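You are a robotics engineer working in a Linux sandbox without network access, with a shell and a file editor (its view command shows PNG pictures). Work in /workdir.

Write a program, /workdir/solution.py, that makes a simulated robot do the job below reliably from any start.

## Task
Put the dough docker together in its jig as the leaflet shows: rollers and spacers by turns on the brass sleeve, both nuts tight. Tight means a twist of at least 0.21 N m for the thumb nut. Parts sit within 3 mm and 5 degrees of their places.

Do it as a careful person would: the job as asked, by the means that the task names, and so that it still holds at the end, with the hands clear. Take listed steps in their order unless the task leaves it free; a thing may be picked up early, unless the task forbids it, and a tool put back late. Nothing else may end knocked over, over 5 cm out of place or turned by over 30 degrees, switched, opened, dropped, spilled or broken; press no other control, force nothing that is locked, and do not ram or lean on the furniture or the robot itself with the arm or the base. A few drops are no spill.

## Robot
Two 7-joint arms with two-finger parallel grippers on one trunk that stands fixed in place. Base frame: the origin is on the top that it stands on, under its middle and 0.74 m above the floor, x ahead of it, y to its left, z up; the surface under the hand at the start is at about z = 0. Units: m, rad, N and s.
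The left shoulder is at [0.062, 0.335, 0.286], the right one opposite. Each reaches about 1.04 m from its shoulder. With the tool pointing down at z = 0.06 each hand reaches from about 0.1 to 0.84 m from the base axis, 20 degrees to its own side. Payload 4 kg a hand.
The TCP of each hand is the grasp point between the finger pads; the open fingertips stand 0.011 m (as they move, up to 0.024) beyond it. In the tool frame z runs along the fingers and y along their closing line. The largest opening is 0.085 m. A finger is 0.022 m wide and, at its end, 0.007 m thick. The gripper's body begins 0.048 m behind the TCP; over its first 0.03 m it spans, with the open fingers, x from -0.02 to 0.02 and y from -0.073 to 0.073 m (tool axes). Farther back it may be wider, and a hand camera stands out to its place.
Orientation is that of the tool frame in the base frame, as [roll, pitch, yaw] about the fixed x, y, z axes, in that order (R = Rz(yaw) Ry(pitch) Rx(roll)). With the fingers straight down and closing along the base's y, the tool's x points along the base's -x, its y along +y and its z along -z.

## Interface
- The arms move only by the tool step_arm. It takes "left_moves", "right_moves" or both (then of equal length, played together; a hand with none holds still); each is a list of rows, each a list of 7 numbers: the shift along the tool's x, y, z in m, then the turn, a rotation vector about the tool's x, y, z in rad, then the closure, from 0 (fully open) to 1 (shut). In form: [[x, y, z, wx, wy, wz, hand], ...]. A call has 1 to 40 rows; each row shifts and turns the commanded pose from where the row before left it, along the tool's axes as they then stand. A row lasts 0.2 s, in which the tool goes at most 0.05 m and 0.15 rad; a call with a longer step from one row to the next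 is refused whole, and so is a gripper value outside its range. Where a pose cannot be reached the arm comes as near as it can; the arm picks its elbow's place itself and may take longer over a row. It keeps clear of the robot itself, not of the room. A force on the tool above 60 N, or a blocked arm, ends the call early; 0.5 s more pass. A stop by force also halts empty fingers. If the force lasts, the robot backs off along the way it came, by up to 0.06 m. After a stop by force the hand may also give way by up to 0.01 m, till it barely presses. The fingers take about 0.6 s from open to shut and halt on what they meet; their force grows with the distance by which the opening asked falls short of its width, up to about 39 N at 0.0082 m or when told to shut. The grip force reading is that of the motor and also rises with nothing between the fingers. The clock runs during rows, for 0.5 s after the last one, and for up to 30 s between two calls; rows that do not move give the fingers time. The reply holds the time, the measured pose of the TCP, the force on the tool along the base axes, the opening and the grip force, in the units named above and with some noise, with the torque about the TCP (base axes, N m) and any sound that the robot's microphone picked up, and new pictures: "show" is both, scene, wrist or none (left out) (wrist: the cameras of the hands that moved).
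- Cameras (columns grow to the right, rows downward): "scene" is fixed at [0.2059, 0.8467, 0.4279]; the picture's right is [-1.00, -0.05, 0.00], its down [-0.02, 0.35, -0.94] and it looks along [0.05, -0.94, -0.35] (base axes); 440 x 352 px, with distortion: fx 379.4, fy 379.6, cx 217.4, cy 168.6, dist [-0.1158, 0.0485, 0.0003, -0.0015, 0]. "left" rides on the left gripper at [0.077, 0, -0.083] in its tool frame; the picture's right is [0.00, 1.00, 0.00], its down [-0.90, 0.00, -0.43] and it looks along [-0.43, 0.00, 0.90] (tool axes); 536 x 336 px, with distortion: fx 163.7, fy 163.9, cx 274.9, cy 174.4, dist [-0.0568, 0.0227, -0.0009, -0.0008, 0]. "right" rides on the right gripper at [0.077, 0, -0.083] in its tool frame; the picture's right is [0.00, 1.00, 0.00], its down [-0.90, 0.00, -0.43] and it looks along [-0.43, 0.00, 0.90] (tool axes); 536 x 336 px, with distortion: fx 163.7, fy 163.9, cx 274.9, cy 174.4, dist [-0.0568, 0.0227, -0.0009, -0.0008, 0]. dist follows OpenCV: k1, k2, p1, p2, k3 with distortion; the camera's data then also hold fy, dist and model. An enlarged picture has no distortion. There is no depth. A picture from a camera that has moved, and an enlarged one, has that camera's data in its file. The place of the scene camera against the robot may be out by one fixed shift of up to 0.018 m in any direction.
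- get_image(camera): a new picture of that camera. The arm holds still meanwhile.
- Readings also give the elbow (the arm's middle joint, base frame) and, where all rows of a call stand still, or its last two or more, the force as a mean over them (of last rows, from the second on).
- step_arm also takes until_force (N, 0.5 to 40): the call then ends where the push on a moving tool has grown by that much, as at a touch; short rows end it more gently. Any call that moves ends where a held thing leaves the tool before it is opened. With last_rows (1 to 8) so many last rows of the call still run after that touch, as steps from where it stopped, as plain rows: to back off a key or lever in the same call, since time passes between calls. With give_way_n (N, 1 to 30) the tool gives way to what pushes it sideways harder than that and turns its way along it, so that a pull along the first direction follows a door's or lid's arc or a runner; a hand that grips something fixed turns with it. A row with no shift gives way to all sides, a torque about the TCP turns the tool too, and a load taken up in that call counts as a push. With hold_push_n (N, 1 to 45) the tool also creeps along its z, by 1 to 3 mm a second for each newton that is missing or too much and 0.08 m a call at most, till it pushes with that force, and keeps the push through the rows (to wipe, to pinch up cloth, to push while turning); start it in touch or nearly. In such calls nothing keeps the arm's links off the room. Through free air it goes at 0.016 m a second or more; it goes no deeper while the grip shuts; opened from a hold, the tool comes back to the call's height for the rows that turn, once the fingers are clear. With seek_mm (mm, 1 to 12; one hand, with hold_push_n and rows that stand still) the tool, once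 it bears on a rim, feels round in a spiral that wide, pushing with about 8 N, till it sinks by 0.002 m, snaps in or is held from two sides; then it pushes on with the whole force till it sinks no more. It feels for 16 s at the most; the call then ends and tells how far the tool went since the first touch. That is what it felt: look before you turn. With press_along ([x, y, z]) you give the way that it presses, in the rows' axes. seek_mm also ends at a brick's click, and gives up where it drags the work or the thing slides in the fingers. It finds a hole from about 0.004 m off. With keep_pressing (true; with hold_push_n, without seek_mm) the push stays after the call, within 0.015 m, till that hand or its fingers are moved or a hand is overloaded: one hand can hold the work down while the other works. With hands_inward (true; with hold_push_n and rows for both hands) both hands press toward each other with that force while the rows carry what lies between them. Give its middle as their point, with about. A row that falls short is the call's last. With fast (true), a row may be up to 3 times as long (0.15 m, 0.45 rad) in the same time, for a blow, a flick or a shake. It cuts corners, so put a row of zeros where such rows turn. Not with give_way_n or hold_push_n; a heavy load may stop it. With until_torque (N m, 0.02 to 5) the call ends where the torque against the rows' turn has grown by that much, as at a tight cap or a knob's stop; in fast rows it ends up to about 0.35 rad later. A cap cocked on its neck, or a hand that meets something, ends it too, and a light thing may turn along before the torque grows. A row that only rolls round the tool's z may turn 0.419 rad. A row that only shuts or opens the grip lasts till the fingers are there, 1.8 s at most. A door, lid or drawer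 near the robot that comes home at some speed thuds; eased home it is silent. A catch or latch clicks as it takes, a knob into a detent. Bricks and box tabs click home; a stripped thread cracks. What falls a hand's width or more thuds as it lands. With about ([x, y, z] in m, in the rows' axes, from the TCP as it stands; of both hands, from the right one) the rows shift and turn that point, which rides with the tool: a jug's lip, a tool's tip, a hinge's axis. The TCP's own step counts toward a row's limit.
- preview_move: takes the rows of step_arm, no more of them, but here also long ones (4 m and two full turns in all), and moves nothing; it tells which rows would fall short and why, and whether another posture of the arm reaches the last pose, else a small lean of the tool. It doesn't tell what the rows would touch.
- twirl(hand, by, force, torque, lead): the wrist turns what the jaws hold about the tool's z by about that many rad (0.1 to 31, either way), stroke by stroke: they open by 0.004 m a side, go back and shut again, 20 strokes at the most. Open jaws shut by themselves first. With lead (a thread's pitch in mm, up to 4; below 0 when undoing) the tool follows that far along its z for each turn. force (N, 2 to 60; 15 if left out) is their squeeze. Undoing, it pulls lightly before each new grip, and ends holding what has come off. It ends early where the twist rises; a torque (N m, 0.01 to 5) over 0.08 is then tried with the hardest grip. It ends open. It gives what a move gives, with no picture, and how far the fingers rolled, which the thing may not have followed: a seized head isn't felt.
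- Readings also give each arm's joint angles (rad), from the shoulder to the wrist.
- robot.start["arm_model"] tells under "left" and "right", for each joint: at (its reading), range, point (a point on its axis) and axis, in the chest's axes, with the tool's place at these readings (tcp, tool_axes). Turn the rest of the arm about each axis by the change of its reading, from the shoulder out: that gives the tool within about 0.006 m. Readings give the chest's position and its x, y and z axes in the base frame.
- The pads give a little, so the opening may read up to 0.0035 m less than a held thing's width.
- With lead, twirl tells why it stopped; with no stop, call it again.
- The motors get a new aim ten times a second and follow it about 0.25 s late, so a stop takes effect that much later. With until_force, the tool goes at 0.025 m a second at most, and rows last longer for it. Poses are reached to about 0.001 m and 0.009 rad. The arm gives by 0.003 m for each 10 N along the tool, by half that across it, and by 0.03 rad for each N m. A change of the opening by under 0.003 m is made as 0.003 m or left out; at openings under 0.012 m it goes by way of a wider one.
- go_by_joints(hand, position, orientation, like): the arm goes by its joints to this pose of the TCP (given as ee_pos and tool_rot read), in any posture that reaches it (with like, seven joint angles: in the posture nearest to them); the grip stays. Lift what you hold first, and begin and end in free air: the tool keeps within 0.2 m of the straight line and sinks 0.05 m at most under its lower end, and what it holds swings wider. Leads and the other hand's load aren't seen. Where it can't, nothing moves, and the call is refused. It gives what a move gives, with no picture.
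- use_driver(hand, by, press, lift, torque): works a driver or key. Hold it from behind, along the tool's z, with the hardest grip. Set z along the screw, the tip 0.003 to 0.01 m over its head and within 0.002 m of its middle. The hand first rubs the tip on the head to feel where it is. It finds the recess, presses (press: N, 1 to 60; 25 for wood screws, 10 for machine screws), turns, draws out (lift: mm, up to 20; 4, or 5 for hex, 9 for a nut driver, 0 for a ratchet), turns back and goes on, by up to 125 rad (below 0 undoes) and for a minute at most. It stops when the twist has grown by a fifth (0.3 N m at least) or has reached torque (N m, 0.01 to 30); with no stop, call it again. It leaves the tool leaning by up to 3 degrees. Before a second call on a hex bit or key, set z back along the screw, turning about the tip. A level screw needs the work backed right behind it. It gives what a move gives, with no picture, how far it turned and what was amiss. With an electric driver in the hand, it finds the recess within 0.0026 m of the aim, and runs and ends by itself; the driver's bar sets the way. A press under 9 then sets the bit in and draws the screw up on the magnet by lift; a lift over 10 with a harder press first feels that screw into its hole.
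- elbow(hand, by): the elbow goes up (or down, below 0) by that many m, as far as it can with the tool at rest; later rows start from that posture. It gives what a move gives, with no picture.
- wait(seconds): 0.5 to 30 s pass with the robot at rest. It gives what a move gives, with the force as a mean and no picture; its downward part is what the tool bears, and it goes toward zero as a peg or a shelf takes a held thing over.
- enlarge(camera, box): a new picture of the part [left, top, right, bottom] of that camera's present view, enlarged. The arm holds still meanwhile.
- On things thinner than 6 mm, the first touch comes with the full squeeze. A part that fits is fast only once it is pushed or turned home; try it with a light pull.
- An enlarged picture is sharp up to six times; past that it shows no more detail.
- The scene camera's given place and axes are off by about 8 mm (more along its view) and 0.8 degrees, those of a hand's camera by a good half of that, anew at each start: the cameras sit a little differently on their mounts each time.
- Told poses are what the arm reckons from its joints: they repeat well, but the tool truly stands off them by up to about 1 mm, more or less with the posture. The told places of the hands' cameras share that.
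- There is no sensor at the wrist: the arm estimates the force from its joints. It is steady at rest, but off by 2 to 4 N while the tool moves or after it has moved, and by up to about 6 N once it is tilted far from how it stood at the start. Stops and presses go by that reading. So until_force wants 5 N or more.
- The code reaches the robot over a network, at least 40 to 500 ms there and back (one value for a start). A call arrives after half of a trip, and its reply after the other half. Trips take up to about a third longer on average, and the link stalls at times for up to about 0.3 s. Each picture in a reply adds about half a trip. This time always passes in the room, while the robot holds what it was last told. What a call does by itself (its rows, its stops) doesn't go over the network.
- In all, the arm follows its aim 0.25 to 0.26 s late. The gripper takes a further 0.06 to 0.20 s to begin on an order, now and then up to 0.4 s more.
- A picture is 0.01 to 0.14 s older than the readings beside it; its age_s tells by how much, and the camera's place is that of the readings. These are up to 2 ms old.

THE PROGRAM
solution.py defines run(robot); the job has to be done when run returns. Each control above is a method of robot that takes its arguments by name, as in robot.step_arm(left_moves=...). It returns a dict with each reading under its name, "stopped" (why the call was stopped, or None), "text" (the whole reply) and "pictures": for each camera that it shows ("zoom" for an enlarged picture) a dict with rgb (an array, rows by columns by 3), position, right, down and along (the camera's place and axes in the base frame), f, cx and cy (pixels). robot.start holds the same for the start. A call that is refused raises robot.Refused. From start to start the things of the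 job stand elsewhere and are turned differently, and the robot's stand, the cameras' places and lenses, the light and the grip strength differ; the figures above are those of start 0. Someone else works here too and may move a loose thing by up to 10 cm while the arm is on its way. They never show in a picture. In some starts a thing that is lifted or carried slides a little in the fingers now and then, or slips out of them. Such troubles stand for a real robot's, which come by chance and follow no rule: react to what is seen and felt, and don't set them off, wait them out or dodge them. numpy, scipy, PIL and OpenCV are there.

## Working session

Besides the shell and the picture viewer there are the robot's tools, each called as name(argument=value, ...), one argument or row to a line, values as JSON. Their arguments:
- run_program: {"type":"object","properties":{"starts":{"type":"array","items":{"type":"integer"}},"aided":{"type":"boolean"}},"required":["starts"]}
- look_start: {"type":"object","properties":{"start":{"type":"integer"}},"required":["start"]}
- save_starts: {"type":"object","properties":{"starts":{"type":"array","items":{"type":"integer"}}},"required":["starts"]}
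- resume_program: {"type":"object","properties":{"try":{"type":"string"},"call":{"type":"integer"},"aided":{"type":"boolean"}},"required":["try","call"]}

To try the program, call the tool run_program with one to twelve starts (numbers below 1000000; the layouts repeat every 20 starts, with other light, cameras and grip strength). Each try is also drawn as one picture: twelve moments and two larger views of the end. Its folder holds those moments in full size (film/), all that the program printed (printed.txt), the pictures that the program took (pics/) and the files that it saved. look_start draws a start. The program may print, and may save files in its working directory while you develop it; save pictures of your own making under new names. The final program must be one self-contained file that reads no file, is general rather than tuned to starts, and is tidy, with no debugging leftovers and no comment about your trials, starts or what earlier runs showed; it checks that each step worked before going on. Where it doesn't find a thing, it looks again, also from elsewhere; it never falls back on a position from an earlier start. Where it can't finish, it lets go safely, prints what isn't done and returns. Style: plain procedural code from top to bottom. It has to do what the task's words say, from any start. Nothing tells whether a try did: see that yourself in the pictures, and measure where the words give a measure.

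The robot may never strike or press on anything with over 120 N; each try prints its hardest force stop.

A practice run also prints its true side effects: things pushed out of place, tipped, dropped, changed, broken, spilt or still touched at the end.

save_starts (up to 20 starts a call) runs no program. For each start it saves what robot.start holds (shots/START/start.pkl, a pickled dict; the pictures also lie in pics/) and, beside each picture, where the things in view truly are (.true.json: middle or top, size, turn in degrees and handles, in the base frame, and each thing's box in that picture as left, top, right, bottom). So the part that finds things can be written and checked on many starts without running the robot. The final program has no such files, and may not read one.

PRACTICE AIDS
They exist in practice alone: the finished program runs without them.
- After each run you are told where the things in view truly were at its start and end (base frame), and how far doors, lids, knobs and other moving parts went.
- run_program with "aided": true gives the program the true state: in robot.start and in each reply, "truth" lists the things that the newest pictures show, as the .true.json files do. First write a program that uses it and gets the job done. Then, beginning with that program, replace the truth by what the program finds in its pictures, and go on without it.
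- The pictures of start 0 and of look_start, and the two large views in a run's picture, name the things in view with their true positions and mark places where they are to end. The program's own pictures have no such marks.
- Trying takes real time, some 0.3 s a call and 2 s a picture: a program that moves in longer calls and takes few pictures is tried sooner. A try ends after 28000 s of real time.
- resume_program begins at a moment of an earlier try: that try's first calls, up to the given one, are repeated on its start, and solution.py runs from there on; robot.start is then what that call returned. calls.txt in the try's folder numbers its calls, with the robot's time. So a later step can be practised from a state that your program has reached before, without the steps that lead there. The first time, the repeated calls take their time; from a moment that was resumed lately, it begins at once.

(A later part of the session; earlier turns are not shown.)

```bash
cd /workdir && cat src/3_see.py src/6_look.py
```

```text
# ---------------------------------------------------------------- pictures

def camera_axes(picture):
    u, _, v = np.linalg.svd(np.c_[picture["right"], picture["down"], picture["along"]])
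    return u @ v


def camera_skew(hand, picture):
    """How far the told place of a camera lies from where the told pose of its tool puts it."""
    return picture["position"] - camera_axes(picture) @ S.mount[hand].T @ CAMERA_SEAT - tool(hand)[0]


def as_view(hand, picture):
    """A picture without distortion, with its camera and the pose of the tool that took it."""
    S.skew[hand] += 0.3 * (camera_skew(hand, picture) - S.skew[hand])
    p, R = picture["position"] - S.skew[hand], camera_axes(picture)
    tool_axes = R @ S.mount[hand].T
    return Record(hand=hand, p=p, R=R, f=picture["f"], c=np.array([picture["cx"], picture["cy"]]) - 0.5,
                  rgb=picture["rgb"], tone=np.log(picture["rgb"].astype(np.float32) + 25), tensors={},
                  tool=(p - tool_axes @ CAMERA_SEAT, tool_axes), holding=hand in S.held)


def look(hand, points=None, margin=0.03):
    """Takes a picture: all of the camera's view, or enlarged to hold the points and a margin round them."""
    lens = S.lenses[hand]
    size = np.array(lens["rgb"].shape[1::-1])
    box = np.r_[0, 0, size]
    if points is not None:
        p, R = tool(hand)
        around = np.reshape(points, (-1, 1, 3)) + margin * np.r_[np.eye(3), -np.eye(3)]
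        seen = ((around.reshape(-1, 3) - p) @ R - CAMERA_SEAT) @ S.mount[hand]
        flat = np.clip(seen[:, :2] / np.maximum(seen[:, 2:], 0.02), -1.6, 1.6)
        r2 = (flat ** 2).sum(1, keepdims=True)
        pixels = [lens["cx"], lens["cy"]] + lens["f"] * flat * (1 + lens["dist"][0] * r2 + lens["dist"][1] * r2 ** 2)
        half = size / 2 * np.clip((np.ptp(pixels, axis=0) / size).max(), 1 / 6, 1)
        middle = np.clip((pixels.min(0) + pixels.max(0)) / 2, half, size - half)
        box = np.r_[middle - half, middle + half]
    return as_view(hand, call("enlarge", camera=hand, box=np.round(box).astype(int).tolist())["pictures"]["zoom"])


def eye(view):
    """The camera's pose, corrected by what is known of how it sits on its mount."""
    error = S.mount_error[view.hand]
    return view.p + view.R @ error[:3], view.R @ rot(error[3:])


def project(view, points):
    p, R = eye(view)
    seen = (points - p) @ R
    return view.c + view.f * seen[..., :2] / np.maximum(seen[..., 2:], 1e-3)


def rays(view, pixels):
    flat = (np.asarray(pixels, float) - view.c) / view.f
    return unit(np.concatenate([flat, np.ones_like(flat[..., :1])], axis=-1)) @ eye(view)[1].T


def on_level(view, pixels, z):
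    """Where the pixels' rays meet the level z."""
    p, along = eye(view)[0], rays(view, pixels)
    return p + along * (z - p[2]) / np.minimum(along[..., 2:], -0.05)


def in_sight(view, pixels):
    """Which pixels lie in the picture and clear of the open gripper."""
    across, down = np.moveaxis((pixels - view.c) / view.f, -1, 0)
    behind_gripper = (down > 0.65) | ((down > 0.15) & (abs(across) > 0.3) & (abs(across) < 2.2 * down + 0.3))
    return ((pixels > 2) & (pixels < np.array(view.rgb.shape[1::-1]) - 3)).all(-1) & (view.holding | ~behind_gripper)


def sample(image, pixels):
    """The image's values at a rows-by-columns array of pixels."""
    return cv2.remap(image, pixels.astype(np.float32), None, cv2.INTER_LINEAR, borderMode=cv2.BORDER_REPLICATE)


# ---------------------------------------------------------------- outlines: rows of point and tangent

def arc(x, y, z, radius, first=0.0, last=2 * np.pi, count=32):
    a = first + (np.arange(count) + 0.5) / count * (last - first)
    return np.c_[x + radius * np.cos(a), y + radius * np.sin(a), np.full(count, z), -np.sin(a), np.cos(a), 0 * a]


def segment(a, b, count):
    a, b = np.array(a, float), np.array(b, float)
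    return np.c_[a + np.outer((np.arange(count) + 0.5) / count, b - a), np.tile(unit(b - a), (count, 1))]


def flanks(seen_from, x, radius, low, high, count):
    """The two sides of an upright cylinder."""
    towards = seen_from - x * X
    spread = np.arccos(min(1.0, radius / np.hypot(towards[0], towards[1])))
    feet = [x * X + radius * bearing(heading(towards) + side * spread) for side in (1, -1)]
    return [segment(foot + low * Z, foot + high * Z, count) for foot in feet] if spread > 0.3 else []


def hole(shape, x, z):
    """The bore's edge under its chamfer, and the chamfer's fainter rim, in the face at z."""
    return [arc(x, 0, z - np.sign(z) * CHAMFER, shape.bore, count=24), arc(x, 0, z, shape.bore + CHAMFER, count=8)]


def stadium(z):
    radius = SHAPES["plate"].radius
    return ([segment([-POST_X, s * radius, z], [POST_X, s * radius, z], 20) for s in (1, -1)]
            + [arc(s * POST_X, 0, z, radius, -s * np.pi / 2, (2 - s) * np.pi / 2, 12) for s in (1, -1)])


def jig_outline(seen_from):
    lines = stadium(FRAME_TOP - 0.0005)
    for s in (1, -1):
        z = 0.011 * (s * seen_from[:2] < JIG_HALF)
        lines += [segment([s * 0.105, -0.04, z[0]], [s * 0.105, 0.04, z[0]], 8),
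                  segment([-0.1, s * 0.045, z[1]], [0.1, s * 0.045, z[1]], 16),
                  arc(s * 0.094, 0.034, 0.013, 0.0047, count=12), arc(s * 0.094, -0.034, 0.013, 0.0047, count=12),
                  arc(s * POST_X, 0, POST_TOP, 0.003, count=12)]
        lines += flanks(seen_from, s * POST_X, POST_RADIUS, SLEEVE_TOP, POST_TOP - 0.001, 6)
    return lines


def near_rim(seen_from, z, radius):
    """The half of a cylinder's rim that faces the camera."""
    return arc(0, 0, z, radius, heading(seen_from) - 1.4, heading(seen_from) + 1.4, 12)


def collar_outline(seen_from):
    head, end = -SHAPES["nut"].half, -underside("nut")
    return flanks(seen_from, 0, COLLAR_RADIUS, end, head, 2) + [near_rim(seen_from, z, COLLAR_RADIUS) for z in (head, end)]


def round_outline(kind, seen_from):
    shape, beside = SHAPES[kind], np.hypot(seen_from[0], seen_from[1])
    lines = flanks(seen_from, 0, shape.radius + RIDGE * (kind == "nut"), -shape.half, shape.half, 24 if kind in TUBES else 5)
    for end, face in ((1, shape.half), (-1, -underside(kind))):
        facing = end * seen_from[2] - shape.half
        if facing > 0.05 * beside:
            lines += [arc(0, 0, end * shape.half, shape.radius)] + (hole(shape, 0, face) if facing > 0.15 * beside else [])
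        elif beside > 1.05 * shape.radius:
            lines.append(near_rim(seen_from, end * shape.half, shape.radius))
    return lines + (collar_outline(seen_from) if kind == "nut" and seen_from[2] < 0.25 * beside else [])


def knurling(seen_from):
    ridges = [SHAPES["nut"].radius * bearing(heading(seen_from) + angle) for angle in np.linspace(-0.9, 0.9, 17)]
    return [segment(ridge - 0.0035 * Z, ridge + 0.0035 * Z, 4) for ridge in ridges]


def outline(view, part, textured=False):
    """The edges that a thing shows to the camera, in the base frame; if textured, with a nut's knurling."""
    seen_from = part.R.T @ (eye(view)[0] - part.p)
    near = np.sign(seen_from[2])
    if part.kind == "jig":
        lines = jig_outline(seen_from)
    elif part.kind == "post":
        lines = [arc(0, 0, 0, 0.003, count=24)] + flanks(seen_from, 0, POST_RADIUS, -0.011, -0.001, 10)
    elif part.kind == "collar":
        lines = collar_outline(seen_from)
    elif part.kind == "plate":
        shape = SHAPES["plate"]
        lines = stadium(near * shape.half) + hole(shape, POST_X, near * shape.half) + hole(shape, -POST_X, near * shape.half)
    elif part.kind == "roller":
        shape = SHAPES["roller"]
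        lines = [arc(0, 0, near * shape.half, shape.radius)] + hole(shape, 0, near * shape.half)
        for R, s in product([rot(k * PIN_STEP * Z) for k in range(12)], (1, -1)):
            lines.append(segment(R @ [0.021, s * 0.003, 0], R @ [PIN_REACH, s * 0.0015, 0], 2))
    else:
        lines = round_outline(part.kind, seen_from)
    if textured and part.kind == "nut" and abs(unit(seen_from)[2]) < 0.45:
        lines += knurling(seen_from)
    lines = np.vstack(lines)
    return part.p + lines[:, :3] @ part.R.T, lines[:, 3:] @ part.R.T


# ---------------------------------------------------------------- fitting outlines to pictures

def normals(view, points, tangents):
    along = project(view, points + 1e-4 * tangents) - project(view, points) + 1e-9
    return unit(along)[:, ::-1] * [-1, 1]


def pixels_per_metre(view, point):
    p, R = eye(view)
    return view.f / max((point - p) @ R[:, 2], 0.03)


def edge_directions(view, blur):
    """The doubled direction of the edge at each pixel, near unit length where the edge is clear."""
    blur = max(0.8, round(blur * 2) / 2)
    if blur not in view.tensors:
        soft = cv2.GaussianBlur(view.tone, (0, 0), min(blur, 1.5))
        gx, gy = cv2.Sobel(soft, -1, 1, 0) / 8, cv2.Sobel(soft, -1, 0, 1) / 8
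        tensor = np.dstack([(gx * gx - gy * gy).sum(2), (2 * gx * gy).sum(2), (gx * gx + gy * gy).sum(2)])
        view.tensors[blur] = cv2.GaussianBlur(tensor[..., :2] / (tensor[..., 2:] + 0.025 ** 2), (0, 0), blur * 0.7)
    return view.tensors[blur]


def agreement(view, part, shifts=np.zeros((1, 3)), blur=0.0):
    """How well the outline lies on edges, from about 0 to 1, for each shift of the thing."""
    points, tangents = outline(view, part, textured=True)
    nx, ny = normals(view, points, tangents).T
    pixels = project(view, points + shifts[:, None])
    field = sample(edge_directions(view, blur * pixels_per_metre(view, part.p)), pixels)
    shown = in_sight(view, pixels)
    along = (field[..., 0] * (nx * nx - ny * ny) + field[..., 1] * 2 * nx * ny) * shown
    return along.sum(1) / np.maximum(shown.sum(1), 0.7 * len(points))


def search(view, part, step, reaches, turns=np.zeros((1, 3))):
    """Lays the thing where its outline agrees best, among turns and a grid of shifts."""
    shifts = grid(step, *reaches)
    turned = [thing(part.kind, part.p, rot(turn) @ part.R) for turn in turns]
    scores = np.array([agreement(view, option, shifts, step / 2) for option in turned])
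    best_turn, best_shift = np.unravel_index(scores.argmax(), scores.shape)
    part.p, part.R, part.score = part.p + shifts[best_shift], turned[best_turn].R, scores.max()


def edge_offsets(view, part, reach):
    """Outline points, how their pixels move with them, the pixel offsets to the nearest clear edges, and weights."""
    points, tangents = outline(view, part)
    pixels, across = project(view, points), normals(view, points, tangents)
    reach = max(2.0, reach * pixels_per_metre(view, part.p))
    steps = np.arange(-reach - 1, reach + 1.1, 0.5)
    soft = cv2.GaussianBlur(view.tone, (0, 0), 0.8)
    profile = sum(sample(soft, (pixels + side * across[:, ::-1] * [-1, 1])[:, None] + steps[:, None] * across[:, None])
                  for side in (-1.2, 0, 1.2)) / 3
    slope = np.linalg.norm(profile[:, 2:] - profile[:, :-2], axis=2)
    before, middle, after, steps = slope[:, :-2], slope[:, 1:-1], slope[:, 2:], steps[2:-2]
    merit = np.minimum(middle, 0.2) * (middle > before) * (middle >= after) * np.exp(-0.5 * (steps / reach) ** 2)
    best = np.arange(len(points)), merit.argmax(1)
    offsets = steps[best[1]] + 0.25 * (before - after)[best] / np.minimum((before - 2 * middle + after)[best], -1e-6)
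    weights = np.minimum(merit[best] / 0.06, 1) ** 2 * in_sight(view, pixels) / (1 + (2.5 * offsets / reach) ** 2)
    gains = np.stack([((project(view, points + 1e-5 * axis) - pixels) * across).sum(1) * 1e5 for axis in np.eye(3)], 1)
    return points, gains, offsets, weights


def fit(views, part, doubt, reaches=(0.002, 0.002, 0.0012, 0.0008, 0.0006, 0.0006), axes=np.eye(3), mount_doubt=None):
    """Refines a thing's pose on the edges in the views.

    doubt holds how far its shift and turn along the axes may be out; with mount_doubt the camera's
    seat on its mount is refined as well.
    """
    doubt = np.r_[doubt, np.full(6, 1e-9) if mount_doubt is None else mount_doubt]
    total = np.zeros(12)
    for reach in reaches:
        normal, pull = np.diag(1 / doubt ** 2), -total / doubt ** 2
        for view in views:
            points, gains, offsets, weights = edge_offsets(view, part, reach)
            p, R = eye(view)
            slopes = np.c_[gains @ axes, np.cross(points - part.p, gains) @ axes,
                           -gains @ R, -np.cross(points - p, gains) @ R]
            normal += slopes.T @ (slopes * weights[:, None]) / 4
            pull += slopes.T @ (offsets * weights) / 4
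        change = np.linalg.solve(normal, pull)
        total += change
        part.p, part.R = part.p + axes @ change[:3], rot(axes @ change[3:6]) @ part.R
        S.mount_error[views[0].hand] += change[6:]
    part.score = float(np.mean([agreement(view, part)[0] for view in views]))
# ---------------------------------------------------------------- looking round

def go_above(point, forward, height):
    """Brings a camera high above a point, as near as an arm can; returns the way, or None.

    The way's second pose lies a little to the side, for a stereo picture.
    """
    columns, ways = tall_things(), []
    places = [point] + [point + reach * bearing(k * np.pi / 3) for reach in (0.1, 0.2) for k in range(6)]
    places = [place for place in places if all(apart(place[:2], arm.shoulder[:2]) > 0.16 for arm in S.arms.values())]
    for hand, place, turn in product(S.calibrated or HANDS, places, np.arange(-np.pi, np.pi, np.pi / 4)):
        p, R = overhead(hand, (place, rot((heading(forward) + turn) * Z) @ DOWN), height)
        inward = np.sign((0.4 - apart(p[:2], S.arms[hand].shoulder[:2])) * (p - S.arms[hand].shoulder) @ R[:, 1])
        way = plan_way(hand, [(p, R), (p + 0.05 * (inward or 1) * R[:, 1], R)], WIDEST, columns, height)
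        if way:
            way.cost += abs(wrapped(turn, np.pi)) + 0.3 * abs(turn) + 15 * apart(p[:2], point[:2]) + (hand != S.busy)
            ways.append(way)
    for way in sorted(ways, key=lambda way: way.cost)[:16:3]:
        if go_high(way):
            open_wide(way.hand)
            return way
    return None


def open_wide(hand):
    if S.asked[hand] < WIDEST:
        set_fingers(hand, WIDEST)


def look_down(hand, point):
    """An enlarged picture of the top round a point."""
    return look(hand, at_height(point, 0), 0.17)


def look_over(hand, point, kind, combing=False):
    """Notes the loose parts round a point, and makes sure of doubtful ones of this kind in larger pictures."""
    wide = look_down(hand, point)
    note_parts(wide, S.wanted)
    masks = colour_masks(wide)
    for pixel in seeds(wide, masks[kind], at_height(point, 0)) if combing else ():
        enter(identify(wide, masks, kind, pixel, 0.012))
    for part in list(S.parts):
        if part.kind == kind and part.score < SURE and in_sight(wide, project(wide, part.p)):
            view = look(hand, ends_of(part))
            seen = identify(view, colour_masks(view), kind, project(view, part.p))
            forget(part)
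            if seen and seen.score >= LIKELY:
                part.p, part.R, part.score = seen.p, seen.R, max(seen.score, SURE)
                enter(part)


def find_jig():
    """Finds the jig, and by the blue board on its right which way round it stands."""
    for x, y in ((0.36, 0.1), (0.36, 0.45), (0.36, -0.3), (0.6, 0.0), (0.2, 0.0), (0.2, 0.7), (0.2, -0.7)):
        way = go_above(np.array([x, y, 0.0]), X, 0.40)
        if way is None:
            continue
        wide = look(way.hand)
        masks = colour_masks(wide)
        greys = [opened(masks["jig"], 5), opened(masks["jig"] | masks["plate"], 5), masks["jig"]]
        for pixel in [pixel for grey in greys for pixel in patches(wide, grey, 0.012, 0.032)]:
            middle = at_height(on_level(wide, pixel, 0.01), 0)
            view = look(way.hand, middle, 0.13)
            jig = recognise(view, "jig", project(view, middle), 0.018, 0.003)
            middle, yaw = on_level(view, project(view, jig.p), 0.0), heading(jig.R[:, 0])
            field = middle + grid(0.01, 0.12 * bearing(yaw), 0.12 * bearing(yaw + np.pi / 2))
            blue = [within(wide, masks["board"], field - 0.25 * bearing(yaw + turn)).sum() for turn in (0, np.pi)]
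            if jig.score > 0.45 and max(blue) > 60 + 3 * min(blue):
                S.jig = thing("jig", middle, rot((yaw + np.pi * np.argmax(blue)) * Z))
                return
    raise Stuck("the jig and the parts board are not to be seen")


def vantages(along, across):
    """Points round the jig, in a winding order."""
    points = [S.jig.p + S.jig.R @ [x, y, 0] for k, x in enumerate(along) for y in across[::(-1) ** k]]
    return points if apart(points[0], tool(S.busy)[0]) < apart(points[-1], tool(S.busy)[0]) else points[::-1]


def survey():
    """Finds the jig, the tall things about it and the loose parts, and calibrates the cameras."""
    find_jig()
    tiles, pairs = [], []
    for point in vantages((0.3, 0.0, -0.3), (-0.13, 0.13)):
        way = go_above(point, -S.jig.R[:, 1], 0.36)
        if way:
            tiles.append(look_down(way.hand, point))
            first = look(way.hand)
            if move(way.hand, way.poses[1:]):
                pairs.append((first, look(way.hand)))
    if not pairs:
        raise Stuck("the top cannot be looked over")
    map_room(pairs)
    for hand in sorted(HANDS, key=lambda hand: hand != S.busy):
        calibrate(hand, 0.0) or calibrate(hand, 0.4)
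    if not S.calibrated:
        raise Stuck("neither hand camera could be calibrated on the jig")
    map_room(pairs)
    for view in tiles:
        note_parts(view, SHAPES)


def calibrate(hand, twist):
    """Looks at the jig from several sides, to learn where it is and how the camera sits on this hand."""
    columns, square, leaning = tall_things(), [], []
    for yaw in np.arange(0, 2 * np.pi, np.pi / 8):
        R = rot(yaw * Z) @ DOWN
        square.append(plan_way(hand, [(on_jig(0, 0.215) - 0.04 * R[:, 0], R)], WIDEST, columns))
        leaning.append(plan_way(hand, [(on_jig(0, 0.2) - 0.02 * R[:, 0], R @ rot(0.45 * Y))], WIDEST, columns))
    square, leaning = list(filter(None, square)), list(filter(None, leaning))
    if len(square) < 6 or not leaning:
        return False
    middle = np.clip(np.median([way.angles[1][6] for way in square]), -1.0, 1.0) + twist
    picks, views = [(square, middle - 1.5), (square, middle), (leaning, middle), (square, middle + 1.5)], []
    for ways, angle in picks if joints(hand)[6] < middle else picks[::-1]:
        for way in sorted(ways, key=lambda way: abs(way.angles[1][6] - angle) + 0.3 * way.cost)[:3]:
            if go_high(way) and go_low(way):
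                views.append(look(hand, [on_jig(x, z) for x in (-0.075, 0.075) for z in (0, 0.1)], 0.045))
                break
    return len(views) >= 3 and fit_mount(hand, views)


def fit_mount(hand, views):
    """Fits the jig's place and the camera's seat together; tells whether they explain the pictures."""
    S.mount_error[hand] = np.zeros(6)
    seen = [thing("jig", S.jig.p, S.jig.R) for _ in views]
    for view, jig in zip(views, seen):
        search(view, jig, 0.003, [0.03 * X, 0.03 * Y], np.outer([-0.06, -0.03, 0, 0.03, 0.06], Z))
    slopes = np.vstack([np.c_[np.eye(2), -view.R[:2, :2]] for view in views])
    guess = np.linalg.lstsq(slopes, np.concatenate([jig.p[:2] for jig in seen]), rcond=None)[0]
    S.mount_error[hand][:2] = guess[2:]
    jig = thing("jig", at_height(guess, 0), max(seen, key=lambda jig: jig.score).R)
    fit(views, jig, [0.01, 0.01, 0.0003, 1e-6, 1e-6, 0.05], np.repeat([0.007, 0.005, 0.003, 0.002, 0.001], 4),
        mount_doubt=[0.005, 0.005, 0.012, 0.01, 0.01, 0.01])
    if jig.score > 0.6:
        S.jig = S.calibrated[hand] = jig
    return jig.score > 0.6


def failures(part):
    return sum(failed.kind == part.kind and apart(failed.p, part.p) < 0.02 for failed in S.failed)


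def find(kind):
    """A loose part of this kind. Looks first where a part went missing, and all round if none is known for sure."""
    places = sorted((at_height(part.p, 0) for part in S.parts if part.kind == kind), key=lambda p: apart(p, S.jig.p))
    places += vantages((0.2, -0.2), (-0.05, 0.2)) + vantages((0.45, 0.15, -0.15, -0.45), (-0.2, 0.05, 0.3))
    while S.missed or places and all(part.kind != kind or part.score < SURE or failures(part) > 1 for part in S.parts):
        point = (S.missed or places).pop(0)
        way = go_above(point, -S.jig.R[:, 1], TRAVEL_HEIGHT)
        if way:
            look_over(way.hand, point, kind, combing=True)
    parts = [part for part in S.parts if part.kind == kind and failures(part) < 4]
    if not parts:
        raise Stuck(f"no loose {kind} that can be taken is to be seen")
    return min(parts, key=lambda part: (part.score < SURE, failures(part), apart(part.p, S.jig.p)))


def examine(hand, part):
    """Looks at a part from close by and from higher up; updates its pose and tells whether it is there."""
    near = look(hand, ends_of(part), 0.045)
    move(hand, [overhead(hand, S.aim[hand], S.aim[hand][0][2] + HOVER)])
    far = look(hand, ends_of(part), 0.06)
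    seen = recognise(near, part.kind, project(near, part.p), 0.015, 0.0015)
    search(far, seen, 0.001, [0.025 * unit(seen.p - eye(near)[0])])
    fit([near, far], seen, [0.005, 0.005, 0.005, 0.1, 0.1, 0.1])
    if seen.kind == "nut":
        seen = right_way_up([near, far], seen)
    if seen.kind in RINGS and (seen.score < 0.65 or abs(unit(eye(near)[0] - seen.p) @ seen.R[:, 2]) < 0.6):
        seen = by_silhouette([near, far], seen)
    if abs(seen.R[2, 2]) > np.cos(0.2 if seen.kind == "nut" else 0.13):
        seen.R = swing(seen.R[:, 2], np.sign(seen.R[2, 2]) * Z) @ seen.R
        fit([near, far], seen, [0.005, 0.005, 0.005, 1e-6, 1e-6, 0.1])
        rest = seen.p[2] - resting_height(seen.kind, seen.R)
        support = min(supports(seen.kind, seen.p), key=lambda level: abs(level - rest))
        if abs(support - rest) < 0.0025:
            seen.p = on_level(near, project(near, seen.p), seen.p[2] + support - rest)
            fit([near, far], seen, [0.002, 0.002, 1e-6, 1e-6, 1e-6, 0.05], (0.0008, 0.0006))
    seen.p = on_level(near, project(near, seen.p), max(seen.p[2], resting_height(seen.kind, seen.R)))
    masks = colour_masks(far)
    mounted = min(apart(seen.p[:2], on_jig(x, 0)[:2]) for x in (POST_X, -POST_X)) < 0.01
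    if mounted or seen.score < 0.48 or not coloured(far, masks, seen, 0.15):
        return False
    around = at_height(seen.p, 0.004) + grid(0.004, 0.06 * X, 0.06 * Y)
    strange = opened(~masks["empty"] & (cv2.dilate(cover(far, seen).astype(np.uint8), np.ones((13, 13))) == 0), 7)
    tops = np.where(within(far, strange, around), 0.02, np.where(within(far, masks["board"], around), BOARD_TOP, 0))
    seen.score = max(seen.score, SURE)
    seen.clutter = np.c_[around[:, :2], tops, np.full(len(tops), 0.002)][tops > 0]
    vars(part).update(vars(seen))
    return True


def measure_in_hand(hand):
    """Looks at the held part, which may have slid, and updates its pose in the fingers.

    One picture tells little of its depth, so a part that is about where it was gripped keeps that depth.
    """
    held = S.held[hand]
    view = look(hand, ends_of(in_base(held, tool(hand))), 0.012 + min(SHAPES[held.kind].width / 2, 0.022))
    p, R = view.tool
    gripped, stay, slid = (in_base(held, view.tool) for _ in range(3))
    search(view, stay, 0.0005, [0.002 * R[:, 0], 0.0015 * R[:, 1], 0.002 * R[:, 2]])
    fit([view], stay, [0.002, 0.001, 0.001, 0.004, 0.01, 0.01], axes=R)
    ray = stay.p - eye(view)[0]
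    at_depth = stay.p - ray * ((stay.p - gripped.p) @ R[:, 2]) / (ray @ R[:, 2])
    if apart(at_depth, gripped.p) < 0.0012:
        stay.p = at_depth
    search(view, slid, 0.001, [0.012 * R[:, 0], 0.012 * R[:, 2]], np.outer(np.arange(-0.5, 0.51, 0.05), R[:, 1]))
    fit([view], slid, [0.004, 0.001, 0.004, 0.01, 0.1, 0.01], axes=R)
    seen = slid if slid.score > stay.score + 0.06 else stay
    S.held[hand] = thing(held.kind, R.T @ (seen.p - p), R.T @ seen.R)


def find_posts(hand, xs):
    """Looks at the tips of these posts and shifts the jig to them, for the frame has some play; tells if any shows."""
    shifts, scores = [], []
    for x in xs:
        post = thing("post", on_jig(x, POST_TOP))
        view = look(hand, post.p, 0.012)
        search(view, post, 0.0004, [0.003 * X, 0.003 * Y])
        fit([view], post, [0.001, 0.001, 1e-6, 1e-6, 1e-6, 1e-6], (0.0008, 0.0006, 0.0005))
        scores.append(post.score)
        if post.score > 0.5:
            shifts.append(post.p - on_jig(x, POST_TOP))
    if shifts:
        S.jig.p = S.jig.p + at_height(np.mean(shifts, axis=0), 0)
    return max(scores) > 0.25


def height_on_post(hand, step):
    """How far above its place the step's part is seen on its post; None if it is not seen there."""
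    refused = []
    for _ in range(3):
        way = go(lambda others: plan_over_post(hand, step.x, [0.185], refused + others))
        if way is None:
            break
        part = thing(step.kind, on_jig(step.x, step.z), rot(step.turn * Z) @ S.jig.R)
        view = look(hand, ends_of(part) + [on_jig(step.x, POST_TOP)], 0.035)
        rise_to = min(0.026, (POST_TOP + 0.008 - step.z) / 2 + 0.003)
        part.p = part.p + (rise_to - 0.006) * Z
        turns = np.outer(np.arange(-3, 3) * PIN_STEP / 6 if step.kind == "roller" else [0], Z)
        search(view, part, 0.0007, [0.0007 * X, 0.0007 * Y, rise_to * Z], turns)
        fit([view], part, [0.0005, 0.0005, 0.002, 1e-6, 1e-6, 0.03], (0.001, 0.0008, 0.0006))
        if part.score > 0.4:
            return part.p[2] - step.z
        refused.append(way)
    return None
```

```bash
cd /workdir && cat src/4_find.py; cat > _u.py <<'P'
import ast,re
t=open('solution.py').read(); tree=ast.parse(t)
names=[]
for n in tree.body:
    if isinstance(n,(ast.FunctionDef,ast.ClassDef)): names.append(n.name)
    elif isinstance(n,ast.Assign):
        for x in ast.walk(n):
            if isinstance(x,ast.Name) and isinstance(x.ctx,ast.Store): names.append(x.id)
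    elif isinstance(n,(ast.Import,ast.ImportFrom)):
        names+= [a.asname or a.name for a in n.names]
for n in names:
    if len(re.findall(r'\b'+n+r'\b',t))<2: print('unused',n)
for f in ast.walk(tree):
    if isinstance(f,ast.FunctionDef):
        st={x.id for x in ast.walk(f) if isinstance(x,ast.Name) and isinstance(x.ctx,ast.Store)}|{a.arg for a in f.args.args}
        ld={x.id for x in ast.walk(f) if isinstance(x,ast.Name) and isinstance(x.ctx,ast.Load)}
        for s in st-ld-{'_'}: print('unused local',f.name,s)
print(max(len(l) for l in t.split('\n')), re.findall(r'print\(.*',t), re.findall(r'open\(|imwrite|truth|pickle',t))
P
python3 _u.py
```

```text
# ---------------------------------------------------------------- recognising things

def colour_masks(view):
    """For each kind of thing, the pixels that have about its colour, judged against the wooden top's."""
    tone = cv2.GaussianBlur(np.log(view.rgb.astype(np.float32) + 8), (0, 0), 0.8)
    values = np.dstack([tone[..., 1], tone[..., 0] - tone[..., 1], tone[..., 2] - tone[..., 1]])
    woody = (values[..., 1] - values[..., 2] > 0.2) & (values[..., 1] > 0.03)
    if woody.mean() > 0.3 or view.hand not in S.wood:
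        S.wood[view.hand] = np.median(values[woody], axis=0)
    light, red, blue = np.moveaxis(values - S.wood[view.hand], -1, 0)
    grey, brass = (abs(red + 0.22) < 0.14) & (abs(blue - 0.35) < 0.2), blue < -0.22
    masks = {"board": (red < -0.36) & (blue > 0.5), "jig": grey & (light < -0.1), "plate": grey & (light > -0.1),
             "roller": grey & (light > 0.0), "spacer": (red < -0.42) & (blue < 0.3),
             "nut": brass | (light > 0.45) & (blue < 0.32), "grip": (light < -0.25) & (red > 0.03),
             "sleeve": brass | (light < -0.3) & (red > -0.35) & (blue < 0.3), "brass": brass}
    masks["wood"] = (abs(red) < 0.1) & (abs(blue) < 0.16) & (light > -0.45) & ~masks["grip"]
    masks["empty"] = masks["wood"] | masks["board"]
    return masks


def opened(mask, size):
    """The mask without what is thinner than so many pixels."""
    return cv2.morphologyEx(mask.astype(np.uint8), cv2.MORPH_OPEN, np.ones((size, size)))


def within(view, mask, points):
    """Which of the points show in the mask."""
    pixels = project(view, points)
    columns, rows = np.clip(np.round(pixels), 0, np.array(mask.shape[::-1]) - 1).astype(int).T
    return in_sight(view, pixels) & (mask[rows, columns] > 0)


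def silhouette(view, part):
    return cv2.convexHull(np.clip(project(view, outline(view, part)[0]), -9999, 9999).astype(np.float32))


def cover(view, part):
    """The mask of the pixels that a part takes up."""
    corners = np.round(silhouette(view, part)).astype(np.int32)
    return cv2.fillConvexPoly(np.zeros(view.rgb.shape[:2], np.uint8), corners, 1) > 0


def tint(view, mask, part):
    """The share of a part's pixels that lie in the mask."""
    covered = cover(view, part)
    return (mask & covered).sum() / max(covered.sum(), 1)


def coloured(view, masks, part, share):
    """Whether about this share of a part's pixels has its colour; a sleeve mirrors much, but shows some brass."""
    if part.kind == "sleeve" and (masks["brass"] & cover(view, part)).sum() < 4e-5 * pixels_per_metre(view, part.p) ** 2:
        return False
    return tint(view, masks[part.kind], part) > share * (0.6 if part.kind == "sleeve" else 1.0)


def patches(view, mask, least, most):
    """The middle pixels of the mask's patches whose area on the top lies between these bounds."""
    found = []
    for contour in cv2.findContours(mask.astype(np.uint8), cv2.RETR_LIST, cv2.CHAIN_APPROX_NONE)[0]:
        if len(contour) > 12 and cv2.contourArea(contour, True) < 0:
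            rim = cv2.convexHull(contour)[:, 0].astype(float)
            area = cv2.contourArea(on_level(view, rim, 0.005)[:, :2].astype(np.float32))
            if least < area < most and rays(view, rim)[:, 2].max() < -0.4:
                found.append(np.array(cv2.minAreaRect(contour)[0]))
    return found


def seeds(view, mask, point):
    """Pixels, 2 cm apart, all over the mask round a point; they find a part whose patch runs into others."""
    size = 1 + 2 * round(0.003 * pixels_per_metre(view, point))
    cells = np.unique(np.round(on_level(view, np.argwhere(opened(mask, size))[:, ::-1], 0.0) / 0.02), axis=0) * 0.02
    return [project(view, cell) for cell in cells if apart(cell[:2], point[:2]) < 0.22]


def attitudes(kind):
    """The axes in which a thing may lie: those of it standing, and those of it leaning or fallen over."""
    period, count = {"jig": (np.pi, 36), "plate": (np.pi, 36), "roller": (PIN_STEP, 6)}.get(kind, (1.0, 1))
    standing = [rot(k * period / count * Z) for k in range(count)]
    if kind in TUBES:
        return standing, [rot(np.pi / 2 * bearing(angle)) for angle in np.arange(0, np.pi, np.pi / 24)]
    if kind == "plate":
        return standing, standing
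    tilts = {"jig": (), "roller": (0.3,)}.get(kind, (0.4, 0.8, 1.2, np.pi / 2))
    return standing, [rot(tilt * bearing(angle)) @ R for tilt in tilts for angle in np.arange(12) * np.pi / 6 for R in standing[::2]]


def supports(kind, point):
    """The levels on which a loose part about this point may rest."""
    off = abs((point - S.jig.p) @ S.jig.R)[:2]
    if "plate" not in S.wanted and point[2] > SLEEVE_TOP and (off < (POST_X, SHAPES["plate"].radius)).all():
        return (PLATE_TOP,)
    if (off < JIG_HALF).all():
        return JIG_TOP, FRAME_TOP
    return 0.0, PLATE_REST if kind == "plate" else BOARD_TOP


def laid(view, kind, pixel, R):
    """The things with these axes that would show at a pixel, for what they may rest on."""
    if kind == "jig":
        return [thing(kind, on_level(view, pixel, 0.0), R)]
    height = resting_height(kind, R)
    high, low = (supports(kind, on_level(view, pixel, level + height)) for level in (PLATE_TOP, JIG_TOP))
    levels = high if PLATE_TOP in high else low if kind == "plate" else [np.mean(low)]
    return [thing(kind, on_level(view, pixel, level + height), R) for level in levels]


def recognise(view, kind, pixel, span, step):
    """The thing of this kind that best explains the edges round a pixel, however it lies."""
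    best = thing(kind, 0 * Z)
    for choices, handicap in zip(attitudes(kind), (0.0, 0.04)):
        options = [option for R in choices for option in laid(view, kind, pixel, R)]
        for option in options:
            search(view, option, step, [span * X, span * Y])
        for option in sorted(options, key=lambda option: -option.score)[:3]:
            lean = 0.2 if handicap else 1e-6
            fit([view], option, [span, span, 0.006, lean, lean, 0.1], step * np.array([2, 1.5, 1, 0.7, 0.5]))
            if option.score > best.score + handicap:
                best = option
        if best.score > 0.75:
            break
    return best


def right_way_up(views, nut):
    """The nut with its collar at the end where it shows, or else at the hidden end."""
    options, evidence = [nut, turned_over(nut)], []
    for option in options:
        fit(views, option, [0.003, 0.003, 0.003, 0.05, 0.05, 1e-6])
        hidden = unit(eye(views[0])[0] - option.p) @ option.R[:, 2] > 0.3
        collar = agreement(views[0], thing("collar", option.p, option.R), grid(0.0004, 0.0008 * X, 0.0008 * Y))
        evidence.append(0.35 if hidden else collar.max())
    return options[np.argmax(evidence)]


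def own_patch(view, ring):
    """The hull of the patch that has a ring's colour and about its size and place; None if there is none."""
    scale, pixel = pixels_per_metre(view, ring.p), project(view, ring.p).tolist()
    size = 1 + 2 * round(0.0006 * scale)
    mask = opened(1 - opened(~colour_masks(view)[ring.kind], size), size)
    for contour in cv2.findContours(mask, cv2.RETR_EXTERNAL, cv2.CHAIN_APPROX_SIMPLE)[0]:
        hull = cv2.convexHull(contour).astype(np.float32)
        if 2.2e-4 < cv2.contourArea(hull) / scale ** 2 < 1.1e-3 and cv2.pointPolygonTest(hull, pixel, True) > -0.008 * scale:
            return hull
    return None


def overlap(first, second):
    shared = cv2.intersectConvexConvex(first, second)[0]
    return shared / (cv2.contourArea(first) + cv2.contourArea(second) - shared)


def centroid(hull):
    moments = cv2.moments(hull)
    return np.array([moments["m10"], moments["m01"]]) / moments["m00"]


def by_silhouette(views, part):
    """A ring seen from the side has few clear edges; this lays it so that it fills its patch, if it can."""
    hulls = [own_patch(view, part) for view in views]
    if any(hull is None for hull in hulls):
        return part

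    def filling(option):
        return np.mean([overlap(silhouette(view, option), hull) for view, hull in zip(views, hulls)])

    def misfit(change, option):
        option = changed(option, change)
        afloat = max(0.0, abs(option.p[2] - resting_height(part.kind, option.R) - 0.008) - 0.014)
        return 50 * afloat - filling(option) - 0.25 * np.mean([agreement(view, option) for view in views])

    options, middle = [], centroid(hulls[0])
    for tilt, angle in product(np.arange(1, 12 if part.kind == "nut" else 7) * np.pi / 12, np.arange(24) * np.pi / 12):
        R = rot(tilt * bearing(angle))
        off = centroid(silhouette(views[0], *laid(views[0], part.kind, middle, R))) - middle
        options += laid(views[0], part.kind, middle - off, R)
    settings = {"initial_simplex": np.eye(6, 5) * [0.002, 0.002, 0.002, 0.1, 0.1], "maxfev": 120}
    results = [(minimize(misfit, np.zeros(5), (option,), "Nelder-Mead", options=settings), option)
               for option in sorted(options, key=lambda option: misfit(np.zeros(5), option))[:4]]
    result, option = min(results, key=lambda pair: pair[0].fun)
    best = changed(option, result.x)
    best.score = LIKELY
    return best if filling(best) > 0.85 else part


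def out_of_question(view, kind, pixel):
    """Whether a pixel shows the docker itself, a tall thing of the room or a place beyond all reach."""
    ray = np.array([on_level(view, pixel, z) for z in np.arange(0.005, POST_TOP, 0.01)])
    for x in (0.0,) if kind == "plate" else (POST_X, -POST_X):
        if np.hypot(*(ray - on_jig(x, 0))[:, :2].T).min() < 0.016:
            return True
    beside = np.hypot(*(S.room[:, None, :2] - ray[2:, :2]).T).T
    return ((beside < 0.01) & (S.room[:, 2:3] > ray[2:, 2])).any() or all(
        apart(ray[0, :2], S.arms[hand].shoulder[:2]) > 0.95 for hand in S.calibrated)


def identify(view, masks, kind, pixel, span=0.006):
    """The loose part of this kind that shows about a pixel; None unless its shape and its colour bear it out."""
    if out_of_question(view, kind, pixel):
        return None
    part = recognise(view, kind, pixel, 0.014 if kind in TUBES else span, 0.002)
    if kind in RINGS and part.score < LIKELY:
        part = by_silhouette([view], part)
    borne_out = part.score > 0.52 and coloured(view, masks, part, 0.38 if part.score < 0.78 else 0.15)
    return part if borne_out and not out_of_question(view, kind, project(view, part.p)) else None


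def forget(part):
    S.parts = [other for other in S.parts if other is not part]


def enter(part):
    """Puts a part, if any, on the list of loose parts, unless a likelier one is listed at its place."""
    rival = part and next((other for other in S.parts if apart(other.p[:2], part.p[:2]) < 0.02), None)
    if part is None or rival and rival.score >= part.score:
        return
    if rival and rival.kind == part.kind:
        vars(rival).update(vars(part))
    else:
        forget(rival)
        S.parts.append(part)


def note_parts(view, kinds):
    """Brings the list of loose parts, and of bare spots, up to date with a picture."""
    masks = colour_masks(view)
    S.parts = [part for part in S.parts if not in_sight(view, project(view, outline(view, part)[0])).all()
               or tint(view, masks["empty"], part) < 0.85]
    for kind in kinds:
        for pixel in patches(view, masks[kind], *SHAPES[kind].patch):
            enter(identify(view, masks, kind, pixel))
    disc = np.vstack([arc(0, 0, 0, radius)[:, :3] for radius in (0.01, 0.025, 0.04)])
    for spot in at_height(np.round(eye(view)[0] / 0.05) * 0.05, 0) + grid(0.05, 0.25 * X, 0.25 * Y):
        if within(view, masks["wood"], spot + disc).all() and all(apart(spot, other) > 0.01 for other in S.bare):
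            S.bare.append(spot)


def stereo_points(first, second):
    """The places of the pixels that match between two pictures taken side by side, but for standing parts."""
    (p, R), baseline = eye(first), eye(second)[0] - eye(first)[0]
    right = unit(baseline)
    down = unit(np.cross(R[:, 2], right))
    axes = np.c_[right, down, np.cross(right, down)]
    flat = np.dstack(np.meshgrid(np.arange(-360, 260), np.arange(-170, 170))) / first.f
    along = np.dstack([flat, np.ones(flat.shape[:2])]) @ axes.T
    pixels = [project(view, eye(view)[0] + along) for view in (first, second)]
    matcher = cv2.StereoSGBM_create(0, 96, 7, P1=1200, P2=4700, disp12MaxDiff=1, uniquenessRatio=12,
                                    speckleWindowSize=80, speckleRange=1)
    disparity = matcher.compute(sample(first.rgb, pixels[0]), sample(second.rgb, pixels[1])) / 16
    points = p + along * (first.f * np.linalg.norm(baseline) / np.maximum(disparity, 1))[..., None]
    masks = colour_masks(first)
    of_parts = sample(cv2.dilate(opened(masks["grip"] | masks["brass"], 3), np.ones((7, 7))), pixels[0]) > 0
    return points[in_sight(first, pixels[0]) & in_sight(second, project(second, points)) & (disparity > 8) & ~of_parts]


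def map_room(pairs):
    """Columns for the tall things round the work, such as the leaflets."""
    points = np.vstack([stereo_points(*pair) for pair in pairs])
    points = points[(points[:, 2] > 0.04) & (points[:, 2] < 0.3)]
    for view in [view for pair in pairs for view in pair]:
        seen_through = cv2.erode(colour_masks(view)["empty"].astype(np.uint8), np.ones((5, 5)))
        points = points[~within(view, seen_through, points)]
    known = [*robot_columns()[:, :2], on_jig(POST_X, 0)[:2], on_jig(-POST_X, 0)[:2]]
    for place, radius in zip(known, [0.11] * (len(known) - 2) + [0.06] * 2):
        points = points[np.hypot(*(points[:, :2] - place).T) > radius]
    cells, index = np.unique(np.round(points[:, :2] / 0.015), axis=0, return_inverse=True)
    heights = [points[index.ravel() == k, 2] for k in range(len(cells))]
    S.room = np.array([[*(0.015 * cell), np.percentile(z, 90) + 0.01, 0.011] for cell, z in zip(cells, heights)
                       if len(z) >= 8]).reshape(-1, 4)
    crowd = np.array([len(near) for near in cKDTree(S.room[:, :2]).query_ball_point(S.room[:, :2], 0.06)], int)
    S.room = S.room[crowd >= 14]
unused run
133 ['print(f"Stopped: {trouble}. Not done: {\', \'.join(step.kind for step in steps)}.")'] []
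```

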